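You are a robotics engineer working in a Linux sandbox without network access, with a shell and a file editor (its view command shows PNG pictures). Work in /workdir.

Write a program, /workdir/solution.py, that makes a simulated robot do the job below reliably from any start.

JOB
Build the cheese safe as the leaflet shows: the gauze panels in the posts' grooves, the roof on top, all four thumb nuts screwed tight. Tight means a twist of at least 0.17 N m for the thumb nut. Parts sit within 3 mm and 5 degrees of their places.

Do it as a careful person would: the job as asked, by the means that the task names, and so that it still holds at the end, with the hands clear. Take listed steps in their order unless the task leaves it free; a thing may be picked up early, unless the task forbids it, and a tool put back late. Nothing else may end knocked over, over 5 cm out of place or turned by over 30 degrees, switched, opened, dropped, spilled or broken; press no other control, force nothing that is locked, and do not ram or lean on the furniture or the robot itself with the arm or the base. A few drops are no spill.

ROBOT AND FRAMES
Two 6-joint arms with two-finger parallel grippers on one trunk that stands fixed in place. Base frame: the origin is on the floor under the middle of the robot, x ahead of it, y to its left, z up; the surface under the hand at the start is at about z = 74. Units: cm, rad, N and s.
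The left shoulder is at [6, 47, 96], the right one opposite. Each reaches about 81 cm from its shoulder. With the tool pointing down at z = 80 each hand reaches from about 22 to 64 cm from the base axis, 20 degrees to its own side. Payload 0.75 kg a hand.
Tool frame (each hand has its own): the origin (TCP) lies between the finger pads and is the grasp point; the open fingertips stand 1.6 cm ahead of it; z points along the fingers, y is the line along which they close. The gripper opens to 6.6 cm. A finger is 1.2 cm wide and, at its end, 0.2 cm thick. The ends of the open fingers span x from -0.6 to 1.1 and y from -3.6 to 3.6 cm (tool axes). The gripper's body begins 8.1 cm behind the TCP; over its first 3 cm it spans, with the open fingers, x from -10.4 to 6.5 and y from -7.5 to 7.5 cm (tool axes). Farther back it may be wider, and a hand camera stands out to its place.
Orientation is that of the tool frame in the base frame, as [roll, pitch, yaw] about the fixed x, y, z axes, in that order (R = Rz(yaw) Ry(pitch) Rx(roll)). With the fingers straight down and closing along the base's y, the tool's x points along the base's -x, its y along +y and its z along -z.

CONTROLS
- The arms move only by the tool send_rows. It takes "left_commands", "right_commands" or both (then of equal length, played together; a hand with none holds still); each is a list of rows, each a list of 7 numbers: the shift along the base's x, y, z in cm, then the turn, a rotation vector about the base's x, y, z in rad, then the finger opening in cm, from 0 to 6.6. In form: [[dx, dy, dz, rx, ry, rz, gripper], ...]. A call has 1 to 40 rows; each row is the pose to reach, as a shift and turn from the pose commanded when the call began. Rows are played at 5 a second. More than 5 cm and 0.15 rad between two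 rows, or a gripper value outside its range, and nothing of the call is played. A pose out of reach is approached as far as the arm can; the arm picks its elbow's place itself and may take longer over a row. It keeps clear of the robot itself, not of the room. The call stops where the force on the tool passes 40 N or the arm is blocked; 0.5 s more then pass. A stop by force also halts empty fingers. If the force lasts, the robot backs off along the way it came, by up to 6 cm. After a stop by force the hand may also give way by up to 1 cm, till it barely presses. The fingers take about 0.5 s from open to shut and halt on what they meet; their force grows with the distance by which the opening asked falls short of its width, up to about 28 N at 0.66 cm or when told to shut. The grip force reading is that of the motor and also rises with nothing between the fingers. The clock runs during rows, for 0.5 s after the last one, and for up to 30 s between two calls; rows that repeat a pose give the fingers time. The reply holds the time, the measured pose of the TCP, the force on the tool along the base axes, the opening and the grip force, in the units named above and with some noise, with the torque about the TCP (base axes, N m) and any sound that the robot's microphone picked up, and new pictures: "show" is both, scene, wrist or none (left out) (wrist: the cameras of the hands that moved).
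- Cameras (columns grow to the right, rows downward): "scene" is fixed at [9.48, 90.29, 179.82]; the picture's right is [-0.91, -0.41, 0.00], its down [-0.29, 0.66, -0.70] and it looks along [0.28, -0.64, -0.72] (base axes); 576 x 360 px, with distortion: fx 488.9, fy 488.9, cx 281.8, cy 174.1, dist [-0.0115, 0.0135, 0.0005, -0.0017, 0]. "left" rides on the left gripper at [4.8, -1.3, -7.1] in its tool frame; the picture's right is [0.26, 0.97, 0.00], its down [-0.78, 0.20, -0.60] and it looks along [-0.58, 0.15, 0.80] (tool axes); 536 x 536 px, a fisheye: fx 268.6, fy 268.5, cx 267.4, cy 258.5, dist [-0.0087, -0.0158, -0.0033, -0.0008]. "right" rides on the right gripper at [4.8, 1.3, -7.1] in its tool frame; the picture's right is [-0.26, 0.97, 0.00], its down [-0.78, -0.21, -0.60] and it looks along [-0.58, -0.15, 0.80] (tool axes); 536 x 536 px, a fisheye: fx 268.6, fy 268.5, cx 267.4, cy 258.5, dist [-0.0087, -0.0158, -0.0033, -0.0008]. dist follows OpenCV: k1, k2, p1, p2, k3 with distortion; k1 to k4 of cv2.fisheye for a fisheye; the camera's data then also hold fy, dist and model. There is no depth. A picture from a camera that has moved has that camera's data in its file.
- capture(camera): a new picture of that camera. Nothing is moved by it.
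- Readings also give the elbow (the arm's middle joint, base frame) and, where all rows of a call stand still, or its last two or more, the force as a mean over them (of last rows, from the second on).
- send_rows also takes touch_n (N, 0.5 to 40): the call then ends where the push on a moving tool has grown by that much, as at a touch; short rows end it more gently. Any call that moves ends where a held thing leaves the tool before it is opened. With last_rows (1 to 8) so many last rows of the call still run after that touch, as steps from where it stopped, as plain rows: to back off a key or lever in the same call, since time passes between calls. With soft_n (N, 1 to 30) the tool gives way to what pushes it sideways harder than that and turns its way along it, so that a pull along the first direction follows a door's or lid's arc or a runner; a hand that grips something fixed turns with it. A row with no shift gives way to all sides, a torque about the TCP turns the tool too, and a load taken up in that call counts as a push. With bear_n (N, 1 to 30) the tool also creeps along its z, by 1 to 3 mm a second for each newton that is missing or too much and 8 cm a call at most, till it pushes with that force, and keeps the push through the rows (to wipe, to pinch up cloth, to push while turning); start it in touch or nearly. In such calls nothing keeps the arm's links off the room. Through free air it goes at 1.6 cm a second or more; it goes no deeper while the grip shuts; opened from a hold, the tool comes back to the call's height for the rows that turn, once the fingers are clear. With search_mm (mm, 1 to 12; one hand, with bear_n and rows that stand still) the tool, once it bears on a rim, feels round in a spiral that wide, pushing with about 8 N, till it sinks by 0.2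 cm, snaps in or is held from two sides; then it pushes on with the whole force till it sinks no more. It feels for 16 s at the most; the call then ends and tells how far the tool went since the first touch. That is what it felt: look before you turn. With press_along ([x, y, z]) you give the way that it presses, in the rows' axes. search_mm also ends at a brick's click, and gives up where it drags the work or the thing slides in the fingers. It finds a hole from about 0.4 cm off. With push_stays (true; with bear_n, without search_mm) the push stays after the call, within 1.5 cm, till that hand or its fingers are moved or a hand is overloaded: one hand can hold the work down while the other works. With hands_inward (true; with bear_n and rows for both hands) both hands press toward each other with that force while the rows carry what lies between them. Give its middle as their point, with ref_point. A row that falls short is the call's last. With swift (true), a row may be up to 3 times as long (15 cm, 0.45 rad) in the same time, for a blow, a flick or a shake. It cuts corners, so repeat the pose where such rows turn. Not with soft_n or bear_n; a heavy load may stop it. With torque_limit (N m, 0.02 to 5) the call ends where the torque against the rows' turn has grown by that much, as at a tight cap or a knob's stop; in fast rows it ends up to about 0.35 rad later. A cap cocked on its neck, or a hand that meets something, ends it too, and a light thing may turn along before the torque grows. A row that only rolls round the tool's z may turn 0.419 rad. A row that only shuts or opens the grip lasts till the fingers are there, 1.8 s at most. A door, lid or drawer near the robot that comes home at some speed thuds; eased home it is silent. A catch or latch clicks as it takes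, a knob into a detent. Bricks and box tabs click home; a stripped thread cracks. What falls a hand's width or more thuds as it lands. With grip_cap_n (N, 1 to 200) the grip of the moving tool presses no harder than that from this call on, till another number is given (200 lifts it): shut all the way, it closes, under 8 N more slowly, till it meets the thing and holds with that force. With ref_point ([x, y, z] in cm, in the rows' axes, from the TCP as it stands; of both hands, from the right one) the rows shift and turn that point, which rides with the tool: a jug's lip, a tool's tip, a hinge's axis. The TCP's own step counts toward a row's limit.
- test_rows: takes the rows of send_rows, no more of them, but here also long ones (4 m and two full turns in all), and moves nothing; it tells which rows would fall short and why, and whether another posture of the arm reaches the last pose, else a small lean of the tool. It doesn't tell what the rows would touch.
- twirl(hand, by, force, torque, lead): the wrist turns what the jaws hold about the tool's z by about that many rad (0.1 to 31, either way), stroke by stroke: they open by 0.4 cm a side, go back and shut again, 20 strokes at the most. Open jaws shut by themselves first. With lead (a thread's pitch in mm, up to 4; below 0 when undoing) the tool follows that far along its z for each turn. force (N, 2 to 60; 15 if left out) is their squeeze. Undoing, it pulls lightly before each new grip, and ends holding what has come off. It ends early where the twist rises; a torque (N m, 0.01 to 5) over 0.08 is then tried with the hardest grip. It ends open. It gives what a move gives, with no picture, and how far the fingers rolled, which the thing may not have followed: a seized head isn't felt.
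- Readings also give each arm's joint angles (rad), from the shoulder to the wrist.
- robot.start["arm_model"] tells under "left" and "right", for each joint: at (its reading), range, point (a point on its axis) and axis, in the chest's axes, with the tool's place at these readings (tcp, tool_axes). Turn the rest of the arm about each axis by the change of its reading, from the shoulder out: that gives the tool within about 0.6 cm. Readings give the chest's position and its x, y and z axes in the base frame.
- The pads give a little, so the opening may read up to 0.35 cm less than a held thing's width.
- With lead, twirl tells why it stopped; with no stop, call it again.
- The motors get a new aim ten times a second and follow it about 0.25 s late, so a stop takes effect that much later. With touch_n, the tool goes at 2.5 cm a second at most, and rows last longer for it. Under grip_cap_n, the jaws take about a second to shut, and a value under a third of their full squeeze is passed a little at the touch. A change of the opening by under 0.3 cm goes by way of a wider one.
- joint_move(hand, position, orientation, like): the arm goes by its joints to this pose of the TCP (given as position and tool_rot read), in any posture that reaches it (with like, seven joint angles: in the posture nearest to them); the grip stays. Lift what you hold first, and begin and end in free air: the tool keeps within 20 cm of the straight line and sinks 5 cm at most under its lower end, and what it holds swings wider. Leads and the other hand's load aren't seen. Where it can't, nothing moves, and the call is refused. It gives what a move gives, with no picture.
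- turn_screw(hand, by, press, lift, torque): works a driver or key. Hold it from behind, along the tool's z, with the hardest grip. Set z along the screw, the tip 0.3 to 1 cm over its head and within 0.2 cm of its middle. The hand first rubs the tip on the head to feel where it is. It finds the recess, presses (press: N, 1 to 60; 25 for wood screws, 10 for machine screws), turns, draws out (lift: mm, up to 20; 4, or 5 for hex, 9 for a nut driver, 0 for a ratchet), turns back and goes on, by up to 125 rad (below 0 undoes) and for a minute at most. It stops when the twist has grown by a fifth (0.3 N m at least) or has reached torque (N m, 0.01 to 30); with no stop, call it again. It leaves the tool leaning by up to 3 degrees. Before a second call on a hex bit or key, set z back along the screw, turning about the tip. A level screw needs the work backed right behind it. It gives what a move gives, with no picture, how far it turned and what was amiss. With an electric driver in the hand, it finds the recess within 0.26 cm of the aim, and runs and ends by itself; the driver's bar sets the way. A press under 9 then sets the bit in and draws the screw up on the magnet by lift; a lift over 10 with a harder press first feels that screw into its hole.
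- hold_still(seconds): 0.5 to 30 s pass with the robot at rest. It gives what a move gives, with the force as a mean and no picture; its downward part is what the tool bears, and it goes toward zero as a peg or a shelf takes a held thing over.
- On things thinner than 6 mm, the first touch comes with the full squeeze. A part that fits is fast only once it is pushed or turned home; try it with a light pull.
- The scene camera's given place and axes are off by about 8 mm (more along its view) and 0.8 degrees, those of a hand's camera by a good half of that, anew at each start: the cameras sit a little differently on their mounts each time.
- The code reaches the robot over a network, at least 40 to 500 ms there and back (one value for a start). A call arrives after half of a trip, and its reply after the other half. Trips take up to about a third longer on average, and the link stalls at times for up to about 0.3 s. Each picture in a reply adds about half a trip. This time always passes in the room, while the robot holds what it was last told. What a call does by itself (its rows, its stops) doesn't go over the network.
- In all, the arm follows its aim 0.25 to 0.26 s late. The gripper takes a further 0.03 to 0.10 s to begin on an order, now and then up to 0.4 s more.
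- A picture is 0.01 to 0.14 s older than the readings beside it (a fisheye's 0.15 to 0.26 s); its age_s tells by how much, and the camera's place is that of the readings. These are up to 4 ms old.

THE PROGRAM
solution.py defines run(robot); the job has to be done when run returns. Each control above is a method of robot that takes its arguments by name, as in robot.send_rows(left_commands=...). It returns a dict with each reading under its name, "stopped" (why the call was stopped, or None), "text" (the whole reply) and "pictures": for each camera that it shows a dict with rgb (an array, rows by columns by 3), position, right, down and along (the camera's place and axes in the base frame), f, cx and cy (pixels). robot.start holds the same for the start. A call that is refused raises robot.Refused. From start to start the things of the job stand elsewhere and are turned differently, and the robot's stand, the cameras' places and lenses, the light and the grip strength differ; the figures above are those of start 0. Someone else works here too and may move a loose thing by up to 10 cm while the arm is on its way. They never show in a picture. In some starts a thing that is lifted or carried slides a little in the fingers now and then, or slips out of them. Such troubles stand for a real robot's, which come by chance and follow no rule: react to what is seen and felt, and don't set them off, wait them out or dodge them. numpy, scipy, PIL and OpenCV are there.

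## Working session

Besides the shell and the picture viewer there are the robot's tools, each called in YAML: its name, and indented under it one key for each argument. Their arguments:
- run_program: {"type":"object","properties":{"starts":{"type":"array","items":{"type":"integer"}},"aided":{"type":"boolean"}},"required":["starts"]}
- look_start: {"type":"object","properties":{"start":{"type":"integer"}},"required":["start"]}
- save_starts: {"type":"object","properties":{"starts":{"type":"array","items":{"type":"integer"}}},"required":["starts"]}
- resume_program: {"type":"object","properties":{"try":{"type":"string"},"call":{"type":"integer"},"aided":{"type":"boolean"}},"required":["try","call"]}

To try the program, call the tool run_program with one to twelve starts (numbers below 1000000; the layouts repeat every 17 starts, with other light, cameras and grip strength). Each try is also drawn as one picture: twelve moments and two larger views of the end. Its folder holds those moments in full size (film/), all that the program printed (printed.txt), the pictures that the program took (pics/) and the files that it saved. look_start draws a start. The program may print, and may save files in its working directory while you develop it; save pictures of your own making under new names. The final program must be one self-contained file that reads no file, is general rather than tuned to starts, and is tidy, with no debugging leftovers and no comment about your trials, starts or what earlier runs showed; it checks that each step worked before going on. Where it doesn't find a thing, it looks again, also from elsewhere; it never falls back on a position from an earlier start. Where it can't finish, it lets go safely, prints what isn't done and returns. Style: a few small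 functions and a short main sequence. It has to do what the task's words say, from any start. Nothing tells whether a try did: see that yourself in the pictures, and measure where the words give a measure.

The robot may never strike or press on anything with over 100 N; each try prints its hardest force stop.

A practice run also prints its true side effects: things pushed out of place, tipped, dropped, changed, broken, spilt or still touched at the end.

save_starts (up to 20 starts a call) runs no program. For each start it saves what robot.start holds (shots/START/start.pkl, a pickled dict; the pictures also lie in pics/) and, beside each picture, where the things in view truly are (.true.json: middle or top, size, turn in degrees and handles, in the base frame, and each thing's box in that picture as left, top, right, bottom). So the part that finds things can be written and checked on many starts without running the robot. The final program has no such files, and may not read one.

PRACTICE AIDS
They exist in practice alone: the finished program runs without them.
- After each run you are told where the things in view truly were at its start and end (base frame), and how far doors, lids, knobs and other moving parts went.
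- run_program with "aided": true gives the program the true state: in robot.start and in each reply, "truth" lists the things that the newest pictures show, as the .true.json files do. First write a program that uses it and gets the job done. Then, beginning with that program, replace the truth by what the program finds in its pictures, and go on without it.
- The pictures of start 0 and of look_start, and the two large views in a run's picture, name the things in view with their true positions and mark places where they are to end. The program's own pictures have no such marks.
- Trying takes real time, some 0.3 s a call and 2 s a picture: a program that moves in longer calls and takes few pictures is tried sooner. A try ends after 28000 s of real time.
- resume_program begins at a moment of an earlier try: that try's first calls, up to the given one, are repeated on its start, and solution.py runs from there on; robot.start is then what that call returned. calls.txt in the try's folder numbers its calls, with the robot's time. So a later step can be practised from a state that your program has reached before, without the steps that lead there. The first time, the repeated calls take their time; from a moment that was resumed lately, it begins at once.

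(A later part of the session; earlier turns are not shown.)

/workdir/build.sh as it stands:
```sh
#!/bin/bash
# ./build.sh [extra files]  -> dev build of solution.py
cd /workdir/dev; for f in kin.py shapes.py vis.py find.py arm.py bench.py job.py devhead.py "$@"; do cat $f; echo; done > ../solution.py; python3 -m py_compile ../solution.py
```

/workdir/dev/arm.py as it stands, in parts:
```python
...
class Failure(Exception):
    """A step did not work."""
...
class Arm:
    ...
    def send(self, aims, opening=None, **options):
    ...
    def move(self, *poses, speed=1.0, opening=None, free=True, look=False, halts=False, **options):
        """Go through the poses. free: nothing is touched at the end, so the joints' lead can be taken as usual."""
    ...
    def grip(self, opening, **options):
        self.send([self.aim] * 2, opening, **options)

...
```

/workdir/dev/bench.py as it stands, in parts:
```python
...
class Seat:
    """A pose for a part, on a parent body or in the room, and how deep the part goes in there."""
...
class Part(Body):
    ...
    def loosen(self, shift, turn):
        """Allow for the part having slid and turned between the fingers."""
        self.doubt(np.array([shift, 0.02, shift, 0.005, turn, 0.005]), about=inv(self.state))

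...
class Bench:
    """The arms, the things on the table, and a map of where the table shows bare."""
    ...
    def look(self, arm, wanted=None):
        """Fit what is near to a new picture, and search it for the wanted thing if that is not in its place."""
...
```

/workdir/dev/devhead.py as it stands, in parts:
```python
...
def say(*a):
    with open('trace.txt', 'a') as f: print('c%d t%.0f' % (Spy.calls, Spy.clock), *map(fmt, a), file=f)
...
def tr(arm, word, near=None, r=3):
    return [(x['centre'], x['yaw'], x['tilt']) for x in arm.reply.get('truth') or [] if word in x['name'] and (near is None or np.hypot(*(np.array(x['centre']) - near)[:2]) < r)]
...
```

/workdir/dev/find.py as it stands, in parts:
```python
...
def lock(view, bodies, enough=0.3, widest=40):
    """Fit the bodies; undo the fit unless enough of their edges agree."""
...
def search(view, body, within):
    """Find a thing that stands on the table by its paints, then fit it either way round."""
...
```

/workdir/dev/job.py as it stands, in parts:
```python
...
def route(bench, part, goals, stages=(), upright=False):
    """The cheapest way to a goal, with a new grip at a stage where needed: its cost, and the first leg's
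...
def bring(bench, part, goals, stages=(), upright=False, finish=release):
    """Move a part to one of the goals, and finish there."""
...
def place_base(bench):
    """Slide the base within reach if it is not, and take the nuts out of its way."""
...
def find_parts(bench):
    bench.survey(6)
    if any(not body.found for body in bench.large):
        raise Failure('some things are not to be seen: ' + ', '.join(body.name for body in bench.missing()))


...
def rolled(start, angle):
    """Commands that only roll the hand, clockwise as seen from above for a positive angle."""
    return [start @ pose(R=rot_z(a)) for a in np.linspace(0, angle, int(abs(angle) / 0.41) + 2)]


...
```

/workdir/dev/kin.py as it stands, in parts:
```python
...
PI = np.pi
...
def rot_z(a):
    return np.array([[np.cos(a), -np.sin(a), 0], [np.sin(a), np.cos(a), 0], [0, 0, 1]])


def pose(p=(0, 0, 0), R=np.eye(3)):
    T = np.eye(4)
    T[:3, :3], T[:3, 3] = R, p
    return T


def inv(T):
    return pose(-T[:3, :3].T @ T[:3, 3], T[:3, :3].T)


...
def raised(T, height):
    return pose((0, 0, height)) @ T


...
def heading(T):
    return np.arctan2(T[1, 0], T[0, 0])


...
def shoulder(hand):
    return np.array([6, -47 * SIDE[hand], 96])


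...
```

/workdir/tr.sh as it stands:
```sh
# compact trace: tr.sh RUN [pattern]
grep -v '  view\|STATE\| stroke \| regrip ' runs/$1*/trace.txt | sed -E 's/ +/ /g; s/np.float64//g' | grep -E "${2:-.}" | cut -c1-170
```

View /workdir/pics/m.png

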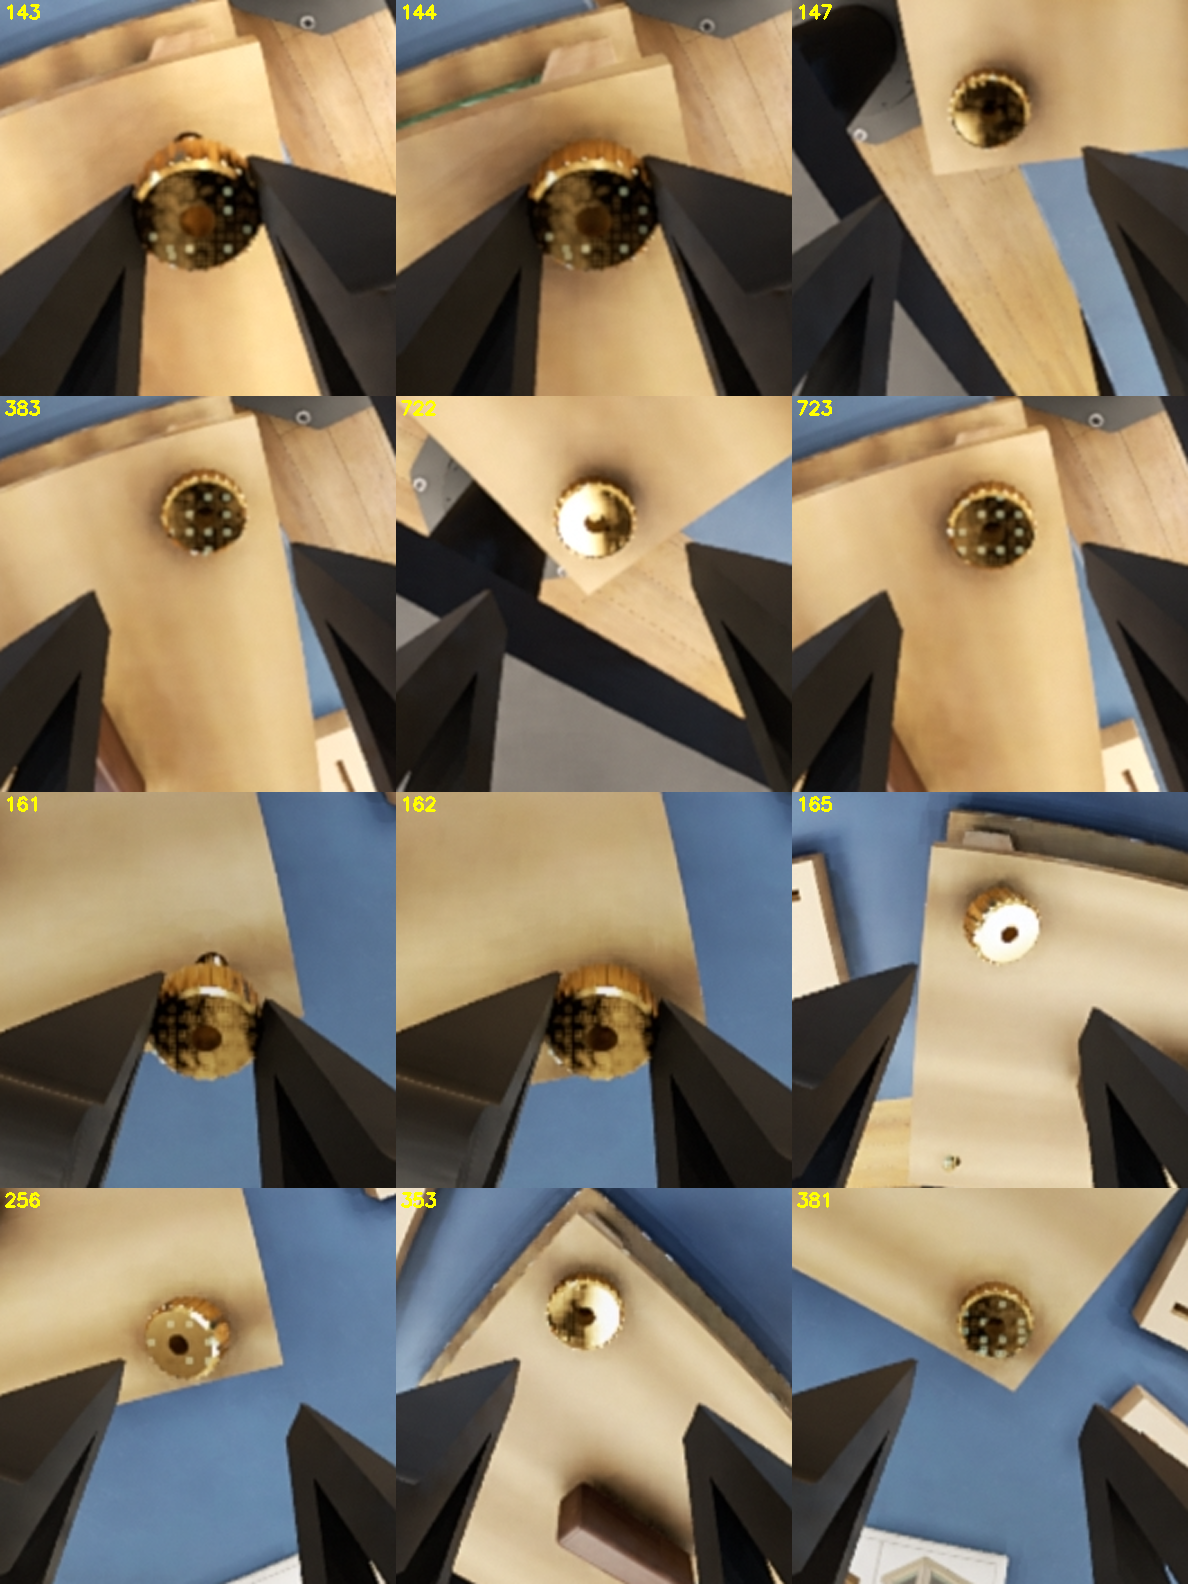

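```bash
cd /workdir && cat > dev/x8.py <<'E'
def trials(bench, arm, seat, turn):
    nut = arm.held
    def rep(tag):
        r = arm.reply; n = tr(arm, 'nut', seat.T[:3, 3], 3); p = tr(arm, 'post', seat.T[:3, 3], 3); b = tr(arm, 'base')
        if n and p: say('X', tag, 'est', (inv(seat.T) @ nut.T)[:3, 3], 'true rel', np.array(n[0][0]) - p[0][0] - (0, 0, 6.95), 'tilt', n[0][2], p[0][2], 'post z', p[0][0][2], 'fz', r[arm.hand + '_contact_force'][2], 'tz', r[arm.hand + '_wrist_torque'][2], 'roll %.2f' % arm.roll, arm.gap)
        else: say('X', tag, 'no truth', n, p)
    def go(z, speed=0.15, look=False, free=False):
        T = pose(seat.T[:3, 3] + (0, 0, z), (seat.T @ pose(R=rot_z(heading(inv(seat.T) @ nut.T))))[:3, :3]) @ inv(nut.state)
        arm.move(T, speed=speed, free=free, look=look)
        if look: nut.loosen(0.05, 0.03); bench.look(arm, bench.base)
    def roll(a, dz=0.0, base=None):
        arm.send(rolled(raised(arm.aim if base is None else base, dz), a))
    def caught():
        go(0.6); rep('  pull'); p = tr(arm, 'post', seat.T[:3, 3], 3)
        return p and p[0][0][2] > 81.25
    def undo(a):
        go(0.0); roll(-a - 0.8, 0.0); rep('  undone')
        if caught(): go(0.0); roll(-0.8, 0.2); rep('  undone more')
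        go(1.6, 0.3); roll(-1.0 - arm.roll); go(1.6, 0.3, True, True)
    rep('first')
    if caught(): say('X CAUGHT without turn'); undo(0)
    else: go(1.6, 0.3); roll(-1.0 - arm.roll); go(1.6, 0.3, True, True)
    for z, a in PLAN:
        say('X trial', z, a)
        go(0.7); go(z, look=True); rep('  down')
        if a: roll(a); rep('  turned')
        if caught(): say('X   CAUGHT'); undo(a)
        else: go(1.6, 0.3); roll(-1.0 - arm.roll); go(1.6, 0.3, True, True)
    go(0.7); go(0.15, look=True); rep('drop from'); arm.held = None; arm.grip(nut.opening); arm.send([arm.aim] * 3); rep('dropped')
    raise Failure('done')
PLAN = [(-0.6, 0), (-1.0, 0), (-0.15, 0.4), (-0.15, 1.0), (0.15, 2.0), (0.3, 2.0), (0.0, 2.0), (-0.3, 2.0), (-0.6, 2.0), (-0.15, 2.8), (-0.9, 2.0)]
def main(robot):
    bench = Bench(robot)
    try:
        find_parts(bench); place_base(bench)
        k = max(range(4), key=lambda k: -np.linalg.norm(bench.sockets[k].T[:3, 3] - shoulder(HANDX)))
        post = min(bench.posts, key=lambda p: route(bench, p, [bench.sockets[k]])[0])
        stages = [Seat(bench.base, s.state @ pose(R=rot_z(j * PI / 2)), s.depth) for s in bench.sockets if s is not bench.sockets[k] for j in range(4)]
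        bring(bench, post, [bench.sockets[k]], stages)
        stages = [Seat(bench.base, pose((x, y, 0))) for x in (-3.5, 3.5) for y in (-2, 2)]
        nut = min(bench.nuts, key=lambda n: route(bench, n, [bench.studs[k]], stages, True)[0])
        bring(bench, nut, [bench.studs[k]], stages, upright=True, finish=trials)
    except Failure as e: print(e)
HANDX = 'right'
E
./build.sh x8.py
```

```text
(no output)
```

run_program:
  starts: [71,70,76,79]
  aided: true

```text
start 71: the program ran to its end; ended at 489 s after 178 calls; force stops 0; side effects: cs post3 on the floor; cs nut1 on the floor; picture: runs/032_start71/film.png
truly, at the start (base frame, cm): cheese safe base middle [41.9, 4.4, 75.0], turned 35.0 degrees; corner post middle [58.8, 42.5, 81.0], turned -109.0 degrees; corner post middle [57.0, 37.3, 81.0], turned -109.0 degrees; corner post middle [55.2, 32.1, 81.0], turned -109.0 degrees; corner post middle [53.4, 26.9, 81.0], turned -109.0 degrees; short gauze panel middle [29.5, 32.9, 79.3], turned -94.0 degrees; long gauze panel middle [34.3, 32.6, 79.3], turned -94.0 degrees; short gauze panel middle [39.1, 32.3, 79.3], turned -94.0 degrees; long gauze panel middle [43.9, 32.0, 79.3], turned -94.0 degrees; cheese safe roof middle [38.7, -26.2, 75.9], turned -74.0 degrees; thumb nut middle [62.8, -41.6, 74.6], turned 165.0 degrees; thumb nut middle [49.0, -43.8, 74.6], turned 72.0 degrees; thumb nut middle [61.2, -32.5, 74.6], turned -86.0 degrees; thumb nut middle [59.6, -21.7, 74.6], turned -90.0 degrees
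truly, at the end (base frame, cm): cheese safe base middle [35.1, 6.3, 75.0], turned 75.0 degrees; corner post middle [58.8, 42.5, 81.0], turned -109.0 degrees; corner post middle [57.0, 37.3, 81.0], turned -109.0 degrees; corner post middle [55.2, 32.1, 81.0], turned -109.0 degrees; corner post middle [35.3, -6.9, 1.2], turned -71.0 degrees; short gauze panel middle [29.5, 32.9, 79.3], turned -94.0 degrees; long gauze panel middle [34.3, 32.6, 79.3], turned -94.0 degrees; short gauze panel middle [39.1, 32.3, 79.3], turned -94.0 degrees; long gauze panel middle [43.9, 32.0, 79.3], turned -94.0 degrees; cheese safe roof middle [38.7, -26.2, 75.9], turned -74.0 degrees; thumb nut middle [62.8, -41.6, 74.6], turned 165.0 degrees; thumb nut middle [61.2, -32.5, 74.6], turned -86.0 degrees; thumb nut middle [59.6, -21.7, 74.6], turned -90.0 degrees; panel holder middle [36.7, 32.4, 75.1], turned -94.0 degrees; post holder middle [56.1, 34.7, 75.0], turned -109.0 degrees
done
calls 178 clock 489 real 584 in calls 539

start 70: the program ran to its end; ended at 239 s after 61 calls; force stops 0; side effects: none; picture: runs/032_start70/film.png
truly, at the start (base frame, cm): cheese safe base middle [38.1, 10.2, 75.0], turned -16.0 degrees; corner post middle [51.6, 45.5, 81.0], turned -92.0 degrees; corner post middle [51.3, 40.0, 81.0], turned -92.0 degrees; corner post middle [51.1, 34.5, 81.0], turned -92.0 degrees; corner post middle [50.8, 29.0, 81.0], turned -92.0 degrees; short gauze panel middle [24.9, 40.2, 79.3], turned -90.0 degrees; long gauze panel middle [29.7, 40.2, 79.3], turned -90.0 degrees; short gauze panel middle [34.5, 40.2, 79.3], turned -90.0 degrees; long gauze panel middle [39.3, 40.2, 79.3], turned -90.0 degrees; cheese safe roof middle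 [36.5, -17.6, 75.9], turned -89.0 degrees; thumb nut middle [52.7, -17.5, 74.6], turned 102.0 degrees; thumb nut middle [36.2, -32.3, 74.6], turned 156.0 degrees; thumb nut middle [38.6, -38.8, 74.6], turned 55.0 degrees; thumb nut middle [47.3, -39.4, 74.6], turned 52.0 degrees; post holder middle [51.2, 37.3, 75.0], turned -92.0 degrees; panel holder middle [32.1, 40.2, 75.1], turned -90.0 degrees
truly, at the end (base frame, cm): cheese safe base middle [30.3, 8.6, 75.0], turned 75.0 degrees; corner post middle [51.6, 45.5, 81.0], turned -93.0 degrees; corner post middle [51.3, 40.0, 81.0], turned -93.0 degrees; corner post middle [51.1, 34.5, 81.0], turned -93.0 degrees; corner post middle [21.8, 2.1, 81.0], turned -15.0 degrees; short gauze panel middle [24.9, 40.2, 79.3], turned -90.0 degrees; long gauze panel middle [29.7, 40.2, 79.3], turned -90.0 degrees; short gauze panel middle [34.5, 40.2, 79.3], turned -90.0 degrees; long gauze panel middle [39.3, 40.2, 79.3], turned -90.0 degrees; cheese safe roof middle [36.5, -17.6, 75.9], turned -89.0 degrees; thumb nut middle [52.7, -17.5, 74.6], turned 102.0 degrees; thumb nut middle [21.8, 2.1, 87.9], turned -157.0 degrees; thumb nut middle [38.6, -38.8, 74.6], turned 55.0 degrees; thumb nut middle [47.3, -39.4, 74.6], turned 52.0 degrees; panel holder middle [32.1, 40.2, 75.1], turned -90.0 degrees; leaflet middle [68.5, -3.3, 87.3], turned -95.0 degrees
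the nut fell and cannot be found
calls 61 clock 239 real 240 in calls 201

start 76: the program ran to its end; ended at 340 s after 145 calls; force stops 0; side effects: none; picture: runs/032_start76/film.png
truly, at the start (base frame, cm): cheese safe base middle [40.1, 13.4, 75.0], turned 129.0 degrees; corner post middle [56.8, 57.1, 81.0], turned -102.0 degrees; corner post middle [55.6, 51.7, 81.0], turned -102.0 degrees; corner post middle [54.4, 46.4, 81.0], turned -102.0 degrees; corner post middle [53.2, 41.0, 81.0], turned -102.0 degrees; short gauze panel middle [27.9, 45.9, 79.3], turned -114.0 degrees; long gauze panel middle [32.3, 44.0, 79.3], turned -114.0 degrees; short gauze panel middle [36.6, 42.0, 79.3], turned -114.0 degrees; long gauze panel middle [41.0, 40.0, 79.3], turned -114.0 degrees; cheese safe roof middle [39.1, -21.8, 75.9], turned 68.0 degrees; thumb nut middle [57.0, 19.4, 74.6], turned -141.0 degrees; thumb nut middle [57.8, 13.1, 74.6], turned 76.0 degrees; thumb nut middle [64.9, -27.4, 74.6], turned 179.0 degrees; thumb nut middle [54.2, -6.6, 74.6], turned -173.0 degrees; panel holder middle [34.5, 43.0, 75.1], turned -114.0 degrees; post holder middle [55.0, 49.1, 75.0], turned -102.0 degrees
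truly, at the end (base frame, cm): cheese safe base middle [32.1, 7.3, 75.0], turned 78.0 degrees; corner post middle [56.8, 57.1, 81.0], turned -102.0 degrees; corner post middle [55.6, 51.7, 81.0], turned -102.0 degrees; corner post middle [54.4, 46.4, 81.0], turned -102.0 degrees; corner post middle [27.7, -7.4, 75.2], turned 43.0 degrees; short gauze panel middle [27.9, 45.9, 79.3], turned -114.0 degrees; long gauze panel middle [32.3, 44.0, 79.3], turned -114.0 degrees; short gauze panel middle [36.6, 42.0, 79.3], turned -114.0 degrees; long gauze panel middle [41.0, 40.0, 79.3], turned -114.0 degrees; cheese safe roof middle [39.1, -21.8, 75.9], turned 68.0 degrees; thumb nut middle [23.6, 0.4, 76.6], turned 144.0 degrees; thumb nut middle [57.8, 13.1, 74.6], turned 76.0 degrees; thumb nut middle [64.9, -27.4, 74.6], turned 179.0 degrees; thumb nut middle [54.2, -6.6, 74.6], turned -173.0 degrees
done
calls 145 clock 340 real 406 in calls 371

start 79: the program ran to its end; ended at 250 s after 70 calls; force stops 0; side effects: none; picture: runs/032_start79/film.png
truly, at the start (base frame, cm): cheese safe base middle [33.1, 11.9, 75.0], turned 174.0 degrees; corner post middle [54.7, 52.1, 81.0], turned -102.0 degrees; corner post middle [53.5, 46.7, 81.0], turned -102.0 degrees; corner post middle [52.3, 41.3, 81.0], turned -102.0 degrees; corner post middle [51.1, 36.0, 81.0], turned -102.0 degrees; short gauze panel middle [22.6, 37.4, 79.3], turned -102.0 degrees; long gauze panel middle [27.3, 36.4, 79.3], turned -102.0 degrees; short gauze panel middle [32.0, 35.4, 79.3], turned -102.0 degrees; long gauze panel middle [36.7, 34.4, 79.3], turned -102.0 degrees; cheese safe roof middle [30.1, -26.1, 75.9], turned 81.0 degrees; thumb nut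 middle [40.7, -3.0, 74.6], turned -129.0 degrees; thumb nut middle [56.8, -23.7, 74.6], turned 16.0 degrees; thumb nut middle [23.4, -4.8, 74.6], turned -63.0 degrees; thumb nut middle [50.5, -11.8, 74.6], turned 115.0 degrees; panel holder middle [29.7, 35.9, 75.1], turned -102.0 degrees; post holder middle [52.9, 44.0, 75.0], turned -102.0 degrees
truly, at the end (base frame, cm): cheese safe base middle [30.1, 7.9, 75.0], turned -106.0 degrees; corner post middle [54.7, 52.1, 81.0], turned -102.0 degrees; corner post middle [53.5, 46.7, 81.0], turned -102.0 degrees; corner post middle [52.3, 41.3, 81.0], turned -102.0 degrees; corner post middle [21.5, 1.6, 81.0], turned -16.0 degrees; short gauze panel middle [22.6, 37.4, 79.3], turned -102.0 degrees; long gauze panel middle [27.3, 36.4, 79.3], turned -102.0 degrees; short gauze panel middle [32.0, 35.4, 79.3], turned -102.0 degrees; long gauze panel middle [36.7, 34.4, 79.3], turned -102.0 degrees; cheese safe roof middle [30.1, -26.1, 75.9], turned 81.0 degrees; thumb nut middle [40.7, -3.0, 74.6], turned -129.0 degrees; thumb nut middle [56.8, -23.7, 74.6], turned 16.0 degrees; thumb nut middle [21.5, 1.6, 87.9], turned -171.0 degrees; thumb nut middle [50.5, -11.8, 74.6], turned 115.0 degrees; panel holder middle [29.7, 35.9, 75.1], turned -102.0 degrees; post holder middle [52.9, 44.0, 75.0], turned -102.0 degrees
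the nut fell and cannot be found
calls 70 clock 250 real 259 in calls 219
```

```bash
cd /workdir && cp old/sol_030.py /tmp/keep.py; for s in 70 79 76 71; do echo "== $s"; grep -E ' X |at nut|STOP' runs/032_start$s/trace.txt | sed -E 's/ +/ /g; s/np.float64//g' | cut -c1-150 | head -48; done
```

```text
== 70
c36 t139 at nut [0.02 0.13 1.43|-2 4 -6] 1.43 in hand [-0.17 -0.07 1.8 ] lean 0 0.61 2.34 [0.9, 0.2, 4.2]
c37 t143 at nut [-0.02 -0.06 -0.09|-0 -21 -1] -0.06 in hand [-0.16 -0.07 1.8 ] lean 1 0.56 2.34 [-2.3, -6.2, 5.7]
c37 t143 X first est [-0.02 -0.06 -0.09] true rel [ 0. -0.1 -0.15] tilt 1 1 post z 81.10 fz 5.70 tz -0.02 roll -0.03 2.34
c38 t145 X pull est [-0. -0.05 0.55] true rel [ 0. 0. -0.05] tilt 0 0 post z 81.70 fz -3.10 tz 0.01 roll -0.03 2.21
c38 t145 X CAUGHT without turn
c40 t149 X undone est [-0.15 -0.06 -0.04] true rel [-0.2 0.2 -0.05] tilt 2 2 post z 81.10 fz 3.50 tz -0.02 roll -0.82 2.14
c41 t151 X pull est [-0.11 0. 0.53] true rel [-0.3 0.1 -0.05] tilt 3 2 post z 81.60 fz -9.90 tz 0.00 roll -0.81 2.07
c43 t154 STOP stopped in row 3 (right hand): the held thing left the tool; the commanded pose is now the measured one
== 79
c17 t77 at nut [0.11 -0.01 1.64|2 0 -0] 1.64 in hand [ 0.1 -0.02 1.91] lean 15 0.65 2.25 [2.8, 2.0, 4.9]
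c18 t80 at nut [-0.23 -0.17 -0.27|4 -9 -2] -0.25 in hand [ 0.08 -0.02 1.92] lean 14 0.78 2.25 [-4.0, -3.6, 7.6]
c45 t160 at nut [-0.05 -0.05 1.18|-3 6 3] 1.19 in hand [ 0.23 -0.01 1.95] lean 0 0.68 2.23 [0.8, -1.4, 3.4]
c46 t163 at nut [0.03 -0.03 0.02|-3 -6 -3] 0.03 in hand [ 0.24 -0.01 1.97] lean 0 0.71 2.23 [2.2, 3.8, 11.9]
c46 t163 X first est [ 0.03 -0.03 0.02] true rel [ 0. 0.1 -0.05] tilt 0 0 post z 81.00 fz 11.90 tz 0.07 roll 0.02 2.23
c47 t165 X pull est [ 0.02 -0.07 0.77] true rel [ 0. 0. -0.05] tilt 0 0 post z 81.80 fz -7.30 tz -0.02 roll 0.02 2.23
c47 t165 X CAUGHT without turn
c49 t168 X undone est [-0.08 -0.02 0.07] true rel [-0.2 0.3 -0.05] tilt 3 3 post z 81.10 fz 7.10 tz -0.27 roll -0.75 2.04
c50 t170 X pull est [-0.14 -0. 0.26] true rel [-0.2 0.2 -0.05] tilt 3 3 post z 81.30 fz -3.10 tz 0.05 roll -0.75 1.99
c52 t173 STOP stopped in row 3 (right hand): the held thing left the tool; the commanded pose is now the measured one
== 76
c41 t139 at nut [0.08 -0.04 1.28|0 -2 -2] 1.28 in hand [ 0.27 -0.16 1.99] lean 0 0.74 2.26 [0.7, -2.9, 4.8]
c42 t142 at nut [0.02 0.02 -0.05|2 -4 7] -0.04 in hand [ 0.27 -0.17 1.99] lean 1 0.66 2.26 [2.3, -6.0, 11.1]
c42 t142 X first est [ 0.02 0.02 -0.05] true rel [ 0. 0. -0.05] tilt 0 0 post z 81.00 fz 11.10 tz 0.00 roll 0.04 2.26
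c43 t144 X pull est [0.06 0.03 0.54] true rel [ 0. 0. -0.05] tilt 0 0 post z 81.60 fz -8.50 tz 0.03 roll 0.04 2.26
c43 t144 X CAUGHT without turn
c45 t147 X undone est [ 0.07 -0.01 -0.02] true rel [ 0. -0.1 -0.15] tilt 0 1 post z 81.10 fz 5.70 tz 0.00 roll -0.76 2.28
c46 t149 X pull est [-0.01 -0.09 0.36] true rel [-0.1 0. -0.05] tilt 0 0 post z 81.40 fz -9.10 tz 0.02 roll -0.76 2.22
c48 t152 X undone more est [ 0.14 0.07 -0.06] true rel [ 0. -0.1 -0.15] tilt 1 1 post z 81.10 fz 5.90 tz -0.03 roll -1.54 2.28
c51 t157 X trial -0.60 0
c53 t162 X down est [0.37 0.35 1.14] true rel [ 0. -0.1 -0.05] tilt 1 1 post z 82.30 fz 18.40 tz -0.01 roll -1.00 2.25
c54 t164 X pull est [0.16 0.2 1.13] true rel [ 0. 0. -0.05] tilt 0 0 post z 82.30 fz 2.40 tz 0.03 roll -1.01 2.24
c54 t164 X CAUGHT
c56 t167 X undone est [0.49 0.21 1.08] true rel [ 0.1 0.1 -0.05] tilt 2 2 post z 82.30 fz 13.80 tz -0.11 roll -1.79 2.24
c57 t169 X pull est [0.33 0.13 1.1 ] true rel [ 0.2 0.1 -0.05] tilt 2 2 post z 82.30 fz 3.30 tz 0.05 roll -1.78 2.24
c59 t172 X undone more est [0.36 0.18 1.07] true rel [ 0.1 0.4 -0.05] tilt 3 3 post z 82.30 fz 11.40 tz -0.11 roll -2.57 2.24
c62 t177 X trial -1.00 0
c64 t182 X down est [0.27 0.64 0.94] true rel [ 0.5 -0.3 -0.05] tilt 4 5 post z 82.30 fz 21.00 tz -0.07 roll -1.02 2.24
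c65 t185 X pull est [0.09 0.24 0.99] true rel [ 0.3 -0.1 -0.05] tilt 3 3 post z 82.30 fz 2.10 tz -0.01 roll -1.03 2.25
c65 t185 X CAUGHT
c67 t188 X undone est [0.34 0.18 0.93] true rel [ 0.4 -0.1 -0.15] tilt 4 4 post z 82.40 fz 14.30 tz -0.12 roll -1.82 2.31
c68 t190 X pull est [ 0.15 -0.09 0.89] true rel [ 0.3 0.1 -0.15] tilt 3 3 post z 82.40 fz 1.10 tz 0.01 roll -1.82 2.25
c70 t193 X undone more est [0.23 0.05 0.87] true rel [ 0.2 0.4 -0.05] tilt 3 3 post z 82.30 fz 10.00 tz -0.08 roll -2.60 2.25
c73 t198 X trial -0.15 0.40
c75 t202 X down est [0. 0.26 0.83] true rel [ 0.4 -0.4 -0.05] tilt 4 4 post z 82.30 fz 16.50 tz -0.05 roll -1.01 2.25
c76 t204 X turned est [0.11 0.26 0.79] true rel [ 0.4 -0.4 -0.05] tilt 4 4 post z 82.30 fz 13.00 tz -0.01 roll -0.63 2.23
c77 t206 X pull est [0.08 0.23 0.81] true rel [ 0.4 -0.4 -0.15] tilt 4 4 post z 82.40 fz 0.40 tz -0.05 roll -0.62 2.22
c77 t206 X CAUGHT
c79 t209 X undone est [0.22 0.36 0.78] true rel [ 0.5 -0.4 0.05] tilt 3 6 post z 82.30 fz 10.50 tz -0.10 roll -1.81 2.23
c80 t211 X pull est [-0.12 0.1 0.74] true rel [ 0.4 -0.2 -0.05] tilt 3 4 post z 82.30 fz 6.90 tz -0.01 roll -1.81 2.23
c82 t214 X undone more est [0.18 0.34 0.78] true rel [ 0.7 -0.3 0.05] tilt 3 6 post z 82.30 fz 8.30 tz -0.07 roll -2.60 2.23
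c85 t219 X trial -0.15 1.00
c87 t224 X down no truth [([23.7, 0.6, 88.2], 145.0, 3)] []
c88 t225 X turned no truth [([23.9, 0.9, 88.0], 88.0, 3)] []
c89 t227 X pull no truth [([23.9, 0.8, 88.9], 87.0, 3)] []
c92 t232 X trial 0.15 2.00
c94 t237 X down no truth [([23.6, 0.5, 88.4], 144.0, 3)] []
c95 t239 X turned no truth [([24.3, 0.8, 88.1], 30.0, 3)] []
c96 t241 X pull no truth [([24.1, 0.6, 88.8], 30.0, 2)] []
c99 t246 X trial 0.30 2.00
c101 t250 X down no truth [([23.6, 0.5, 88.5], 143.0, 3)] []
c102 t253 X turned no truth [([24.4, 0.8, 88.3], 29.0, 2)] []
c103 t254 X pull no truth [([24.1, 0.7, 88.8], 29.0, 2)] []
c106 t260 X trial 0.00 2.00
c108 t264 X down no truth [([23.7, 0.5, 88.3], 143.0, 2)] []
c109 t266 X turned no truth [([24.3, 0.8, 88.0], 30.0, 2)] []
c110 t268 X pull no truth [([24.1, 0.7, 88.9], 30.0, 2)] []
c113 t274 X trial -0.30 2.00
c115 t278 X down no truth [([23.7, 0.6, 87.9], 144.0, 2)] []
== 71
c32 t115 at nut [0.15 -0.09 1.47|-2 -8 -5] 1.48 in hand [-0.11 0.01 1.94] lean 0 0.77 2.25 [0.2, -1.4, 4.1]
c33 t118 at nut [0.07 0.05 -0.15|-2 -4 4] -0.15 in hand [-0.1 0.02 1.94] lean 0 0.73 2.25 [5.5, 10.6, 10.5]
c33 t118 X first est [ 0.07 0.05 -0.15] true rel [ 0. 0. -0.05] tilt 0 0 post z 81.00 fz 10.50 tz -0.07 roll -0.18 2.25
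c34 t121 X pull est [-0.1 0.04 0.29] true rel [-0.1 -0.1 -0.05] tilt 1 1 post z 81.50 fz -9.40 tz -0.03 roll -0.18 2.21
c34 t121 X CAUGHT without turn
c36 t124 X undone est [-0.19 -0.11 -0.16] true rel [-0.1 0.2 -0.05] tilt 2 2 post z 81.10 fz 7.90 tz -0.30 roll -0.95 2.17
c37 t126 X pull est [-0.04 -0.04 0.55] true rel [-0.2 0.5 0.75] tilt 2 0 post z 81.00 fz -8.60 tz 0.00 roll -0.95 2.16
c40 t130 X trial -0.60 0
c42 t135 X down est [ 0.13 0.11 -0.13] true rel [-0.1 0. -0.15] tilt 1 1 post z 81.10 fz 14.50 tz 0.02 roll -0.98 2.16
c43 t138 X pull est [0.03 0.1 0.3 ] true rel [-0.1 0. -0.05] tilt 1 0 post z 81.50 fz -9.30 tz -0.04 roll -0.98 2.16
c43 t138 X CAUGHT
c51 t156 at nut [-0.02 -0.02 1.27|1 5 2] 1.28 in hand [-0.03 0.03 2.02] lean 0 0.65 2.23 [3.3, 7.1, -4.5]
c52 t160 at nut [0.03 -0.05 -0.06|-1 -9 6] -0.05 in hand [-0.04 0.03 2.04] lean 0 0.70 2.23 [2.4, 2.2, 5.1]
c52 t160 X first est [ 0.03 -0.05 -0.06] true rel [ 0. 0. -0.05] tilt 0 0 post z 81.10 fz 5.10 tz 0.00 roll -0.19 2.23
c53 t162 X pull est [-0.07 -0.01 0.44] true rel [-0.1 -0.1 -0.05] tilt 1 1 post z 81.60 fz -8.80 tz 0.02 roll -0.18 2.23
c53 t162 X CAUGHT without turn
c55 t165 X undone est [-0.08 -0.2 -0.06] true rel [ 0. 0.2 -0.05] tilt 2 2 post z 81.10 fz 7.60 tz -0.08 roll -0.98 2.17
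c56 t167 X pull est [-0.11 -0.1 0.37] true rel [-0.1 0.2 -0.05] tilt 2 2 post z 81.50 fz -10.10 tz -0.01 roll -0.97 2.16
c58 t170 STOP stopped in row 3 (right hand): the held thing left the tool; the commanded pose is now the measured one
c64 t186 at nut [0.16 -0.07 1.31|-3 1 -7] 1.31 in hand [-0.25 0.02 1.99] lean 0 0.66 2.24 [8.7, 20.1, -1.7]
c65 t189 at nut [0.54 -0.16 1.10|-5 -27 -3] 1.13 in hand [-0.27 0.02 1.96] lean 0 0.56 2.24 [7.0, 16.5, 17.3]
c66 t192 at nut [-0.09 -0.04 1.50|-1 33 0] 1.54 in hand [-0.31 0.02 1.95] lean 2 0.71 2.24 [-7.6, -16.6, -3.6]
c67 t196 at nut [0.47 -0.09 1.07|-7 -9 2] 1.08 in hand [-0.34 0.03 1.92] lean 3 0.61 2.24 [5.4, 13.0, 17.2]
c68 t199 at nut [-0.11 0.02 1.49|3 47 1] 1.54 in hand [-0.4 0.03 1.91] lean 5 0.71 2.24 [5.2, 12.8, -3.5]
c69 t203 at nut [0.53 0.00 1.05|-7 -8 3] 1.07 in hand [-0.42 0.03 1.88] lean 7 0.61 2.24 [5.4, 14.1, 17.9]
c70 t206 at nut [-0.12 -0.05 1.43|-0 51 3] 1.49 in hand [-0.49 0.04 1.85] lean 9 0.76 2.24 [8.4, 19.9, -2.4]
c71 t210 at nut [0.60 -0.08 1.10|-2 -35 -2] 1.14 in hand [-0.5 0.04 1.82] lean 9 0.50 2.24 [3.4, 9.3, 16.1]
c72 t213 at nut [-0.22 -0.06 1.49|-6 23 -8] 1.52 in hand [-0.49 0.04 1.79] lean 10 0.60 2.24 [-6.2, -15.5, -4.3]
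c73 t217 at nut [0.70 0.02 1.06|0 -44 2] 1.11 in hand [-0.51 0.03 1.78] lean 9 0.48 2.24 [2.4, 10.6, 15.3]
c74 t220 at nut [0.03 -0.05 1.68|-3 18 2] 1.70 in hand [-0.54 0.03 1.72] lean 10 0.55 2.24 [-6.7, -15.0, -2.3]
c75 t224 at nut [-0.17 -0.07 -0.08|-1 24 3] -0.05 in hand [-0.54 0.03 1.72] lean 11 0.54 2.24 [1.7, 4.2, 4.6]
c75 t224 X first est [-0.17 -0.07 -0.08] true rel [ 0.4 1.5 -0.25] tilt 13 13 post z 81.20 fz 4.60 tz -0.03 roll -0.21 2.24
c76 t226 X pull est [-0.15 0.03 0.37] true rel [ 0.4 1.5 -0.25] tilt 13 13 post z 81.60 fz -2.70 tz 0.02 roll -0.21 2.24
c76 t226 X CAUGHT without turn
c78 t229 X undone est [-0.17 0.24 -0.12] true rel [-1.9 2.2 -0.75] tilt 25 25 post z 81.60 fz 4.90 tz -0.04 roll -1.00 2.24
c79 t232 X pull est [-0.05 0.02 0.71] true rel [-1.1 2.3 -0.55] tilt 22 22 post z 82.20 fz -2.20 tz -0.07 roll -1.09 2.22
c81 t235 X undone more no truth [([26.5, -0.5, 87.9], -130.0, 30)] []
c84 t242 X trial -0.60 0
c86 t247 X down no truth [([26.6, -0.3, 87.4], -177.0, 28)] []
c87 t249 X pull no truth [([26.6, -0.4, 88.2], -177.0, 28)] []
c90 t254 X trial -1.00 0
c92 t259 X down no truth [([26.7, -0.3, 87.0], -178.0, 29)] []
c93 t261 X pull no truth [([26.8, -0.3, 88.4], -178.0, 28)] []
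c96 t266 X trial -0.15 0.40
c98 t270 X down no truth [([26.8, -0.4, 87.8], -179.0, 28)] []
c99 t272 X turned no truth [([26.9, -0.5, 87.5], 160.0, 30)] []
c100 t274 X pull no truth [([26.6, -0.5, 88.3], 160.0, 28)] []
c103 t280 X trial -0.15 1.00
```

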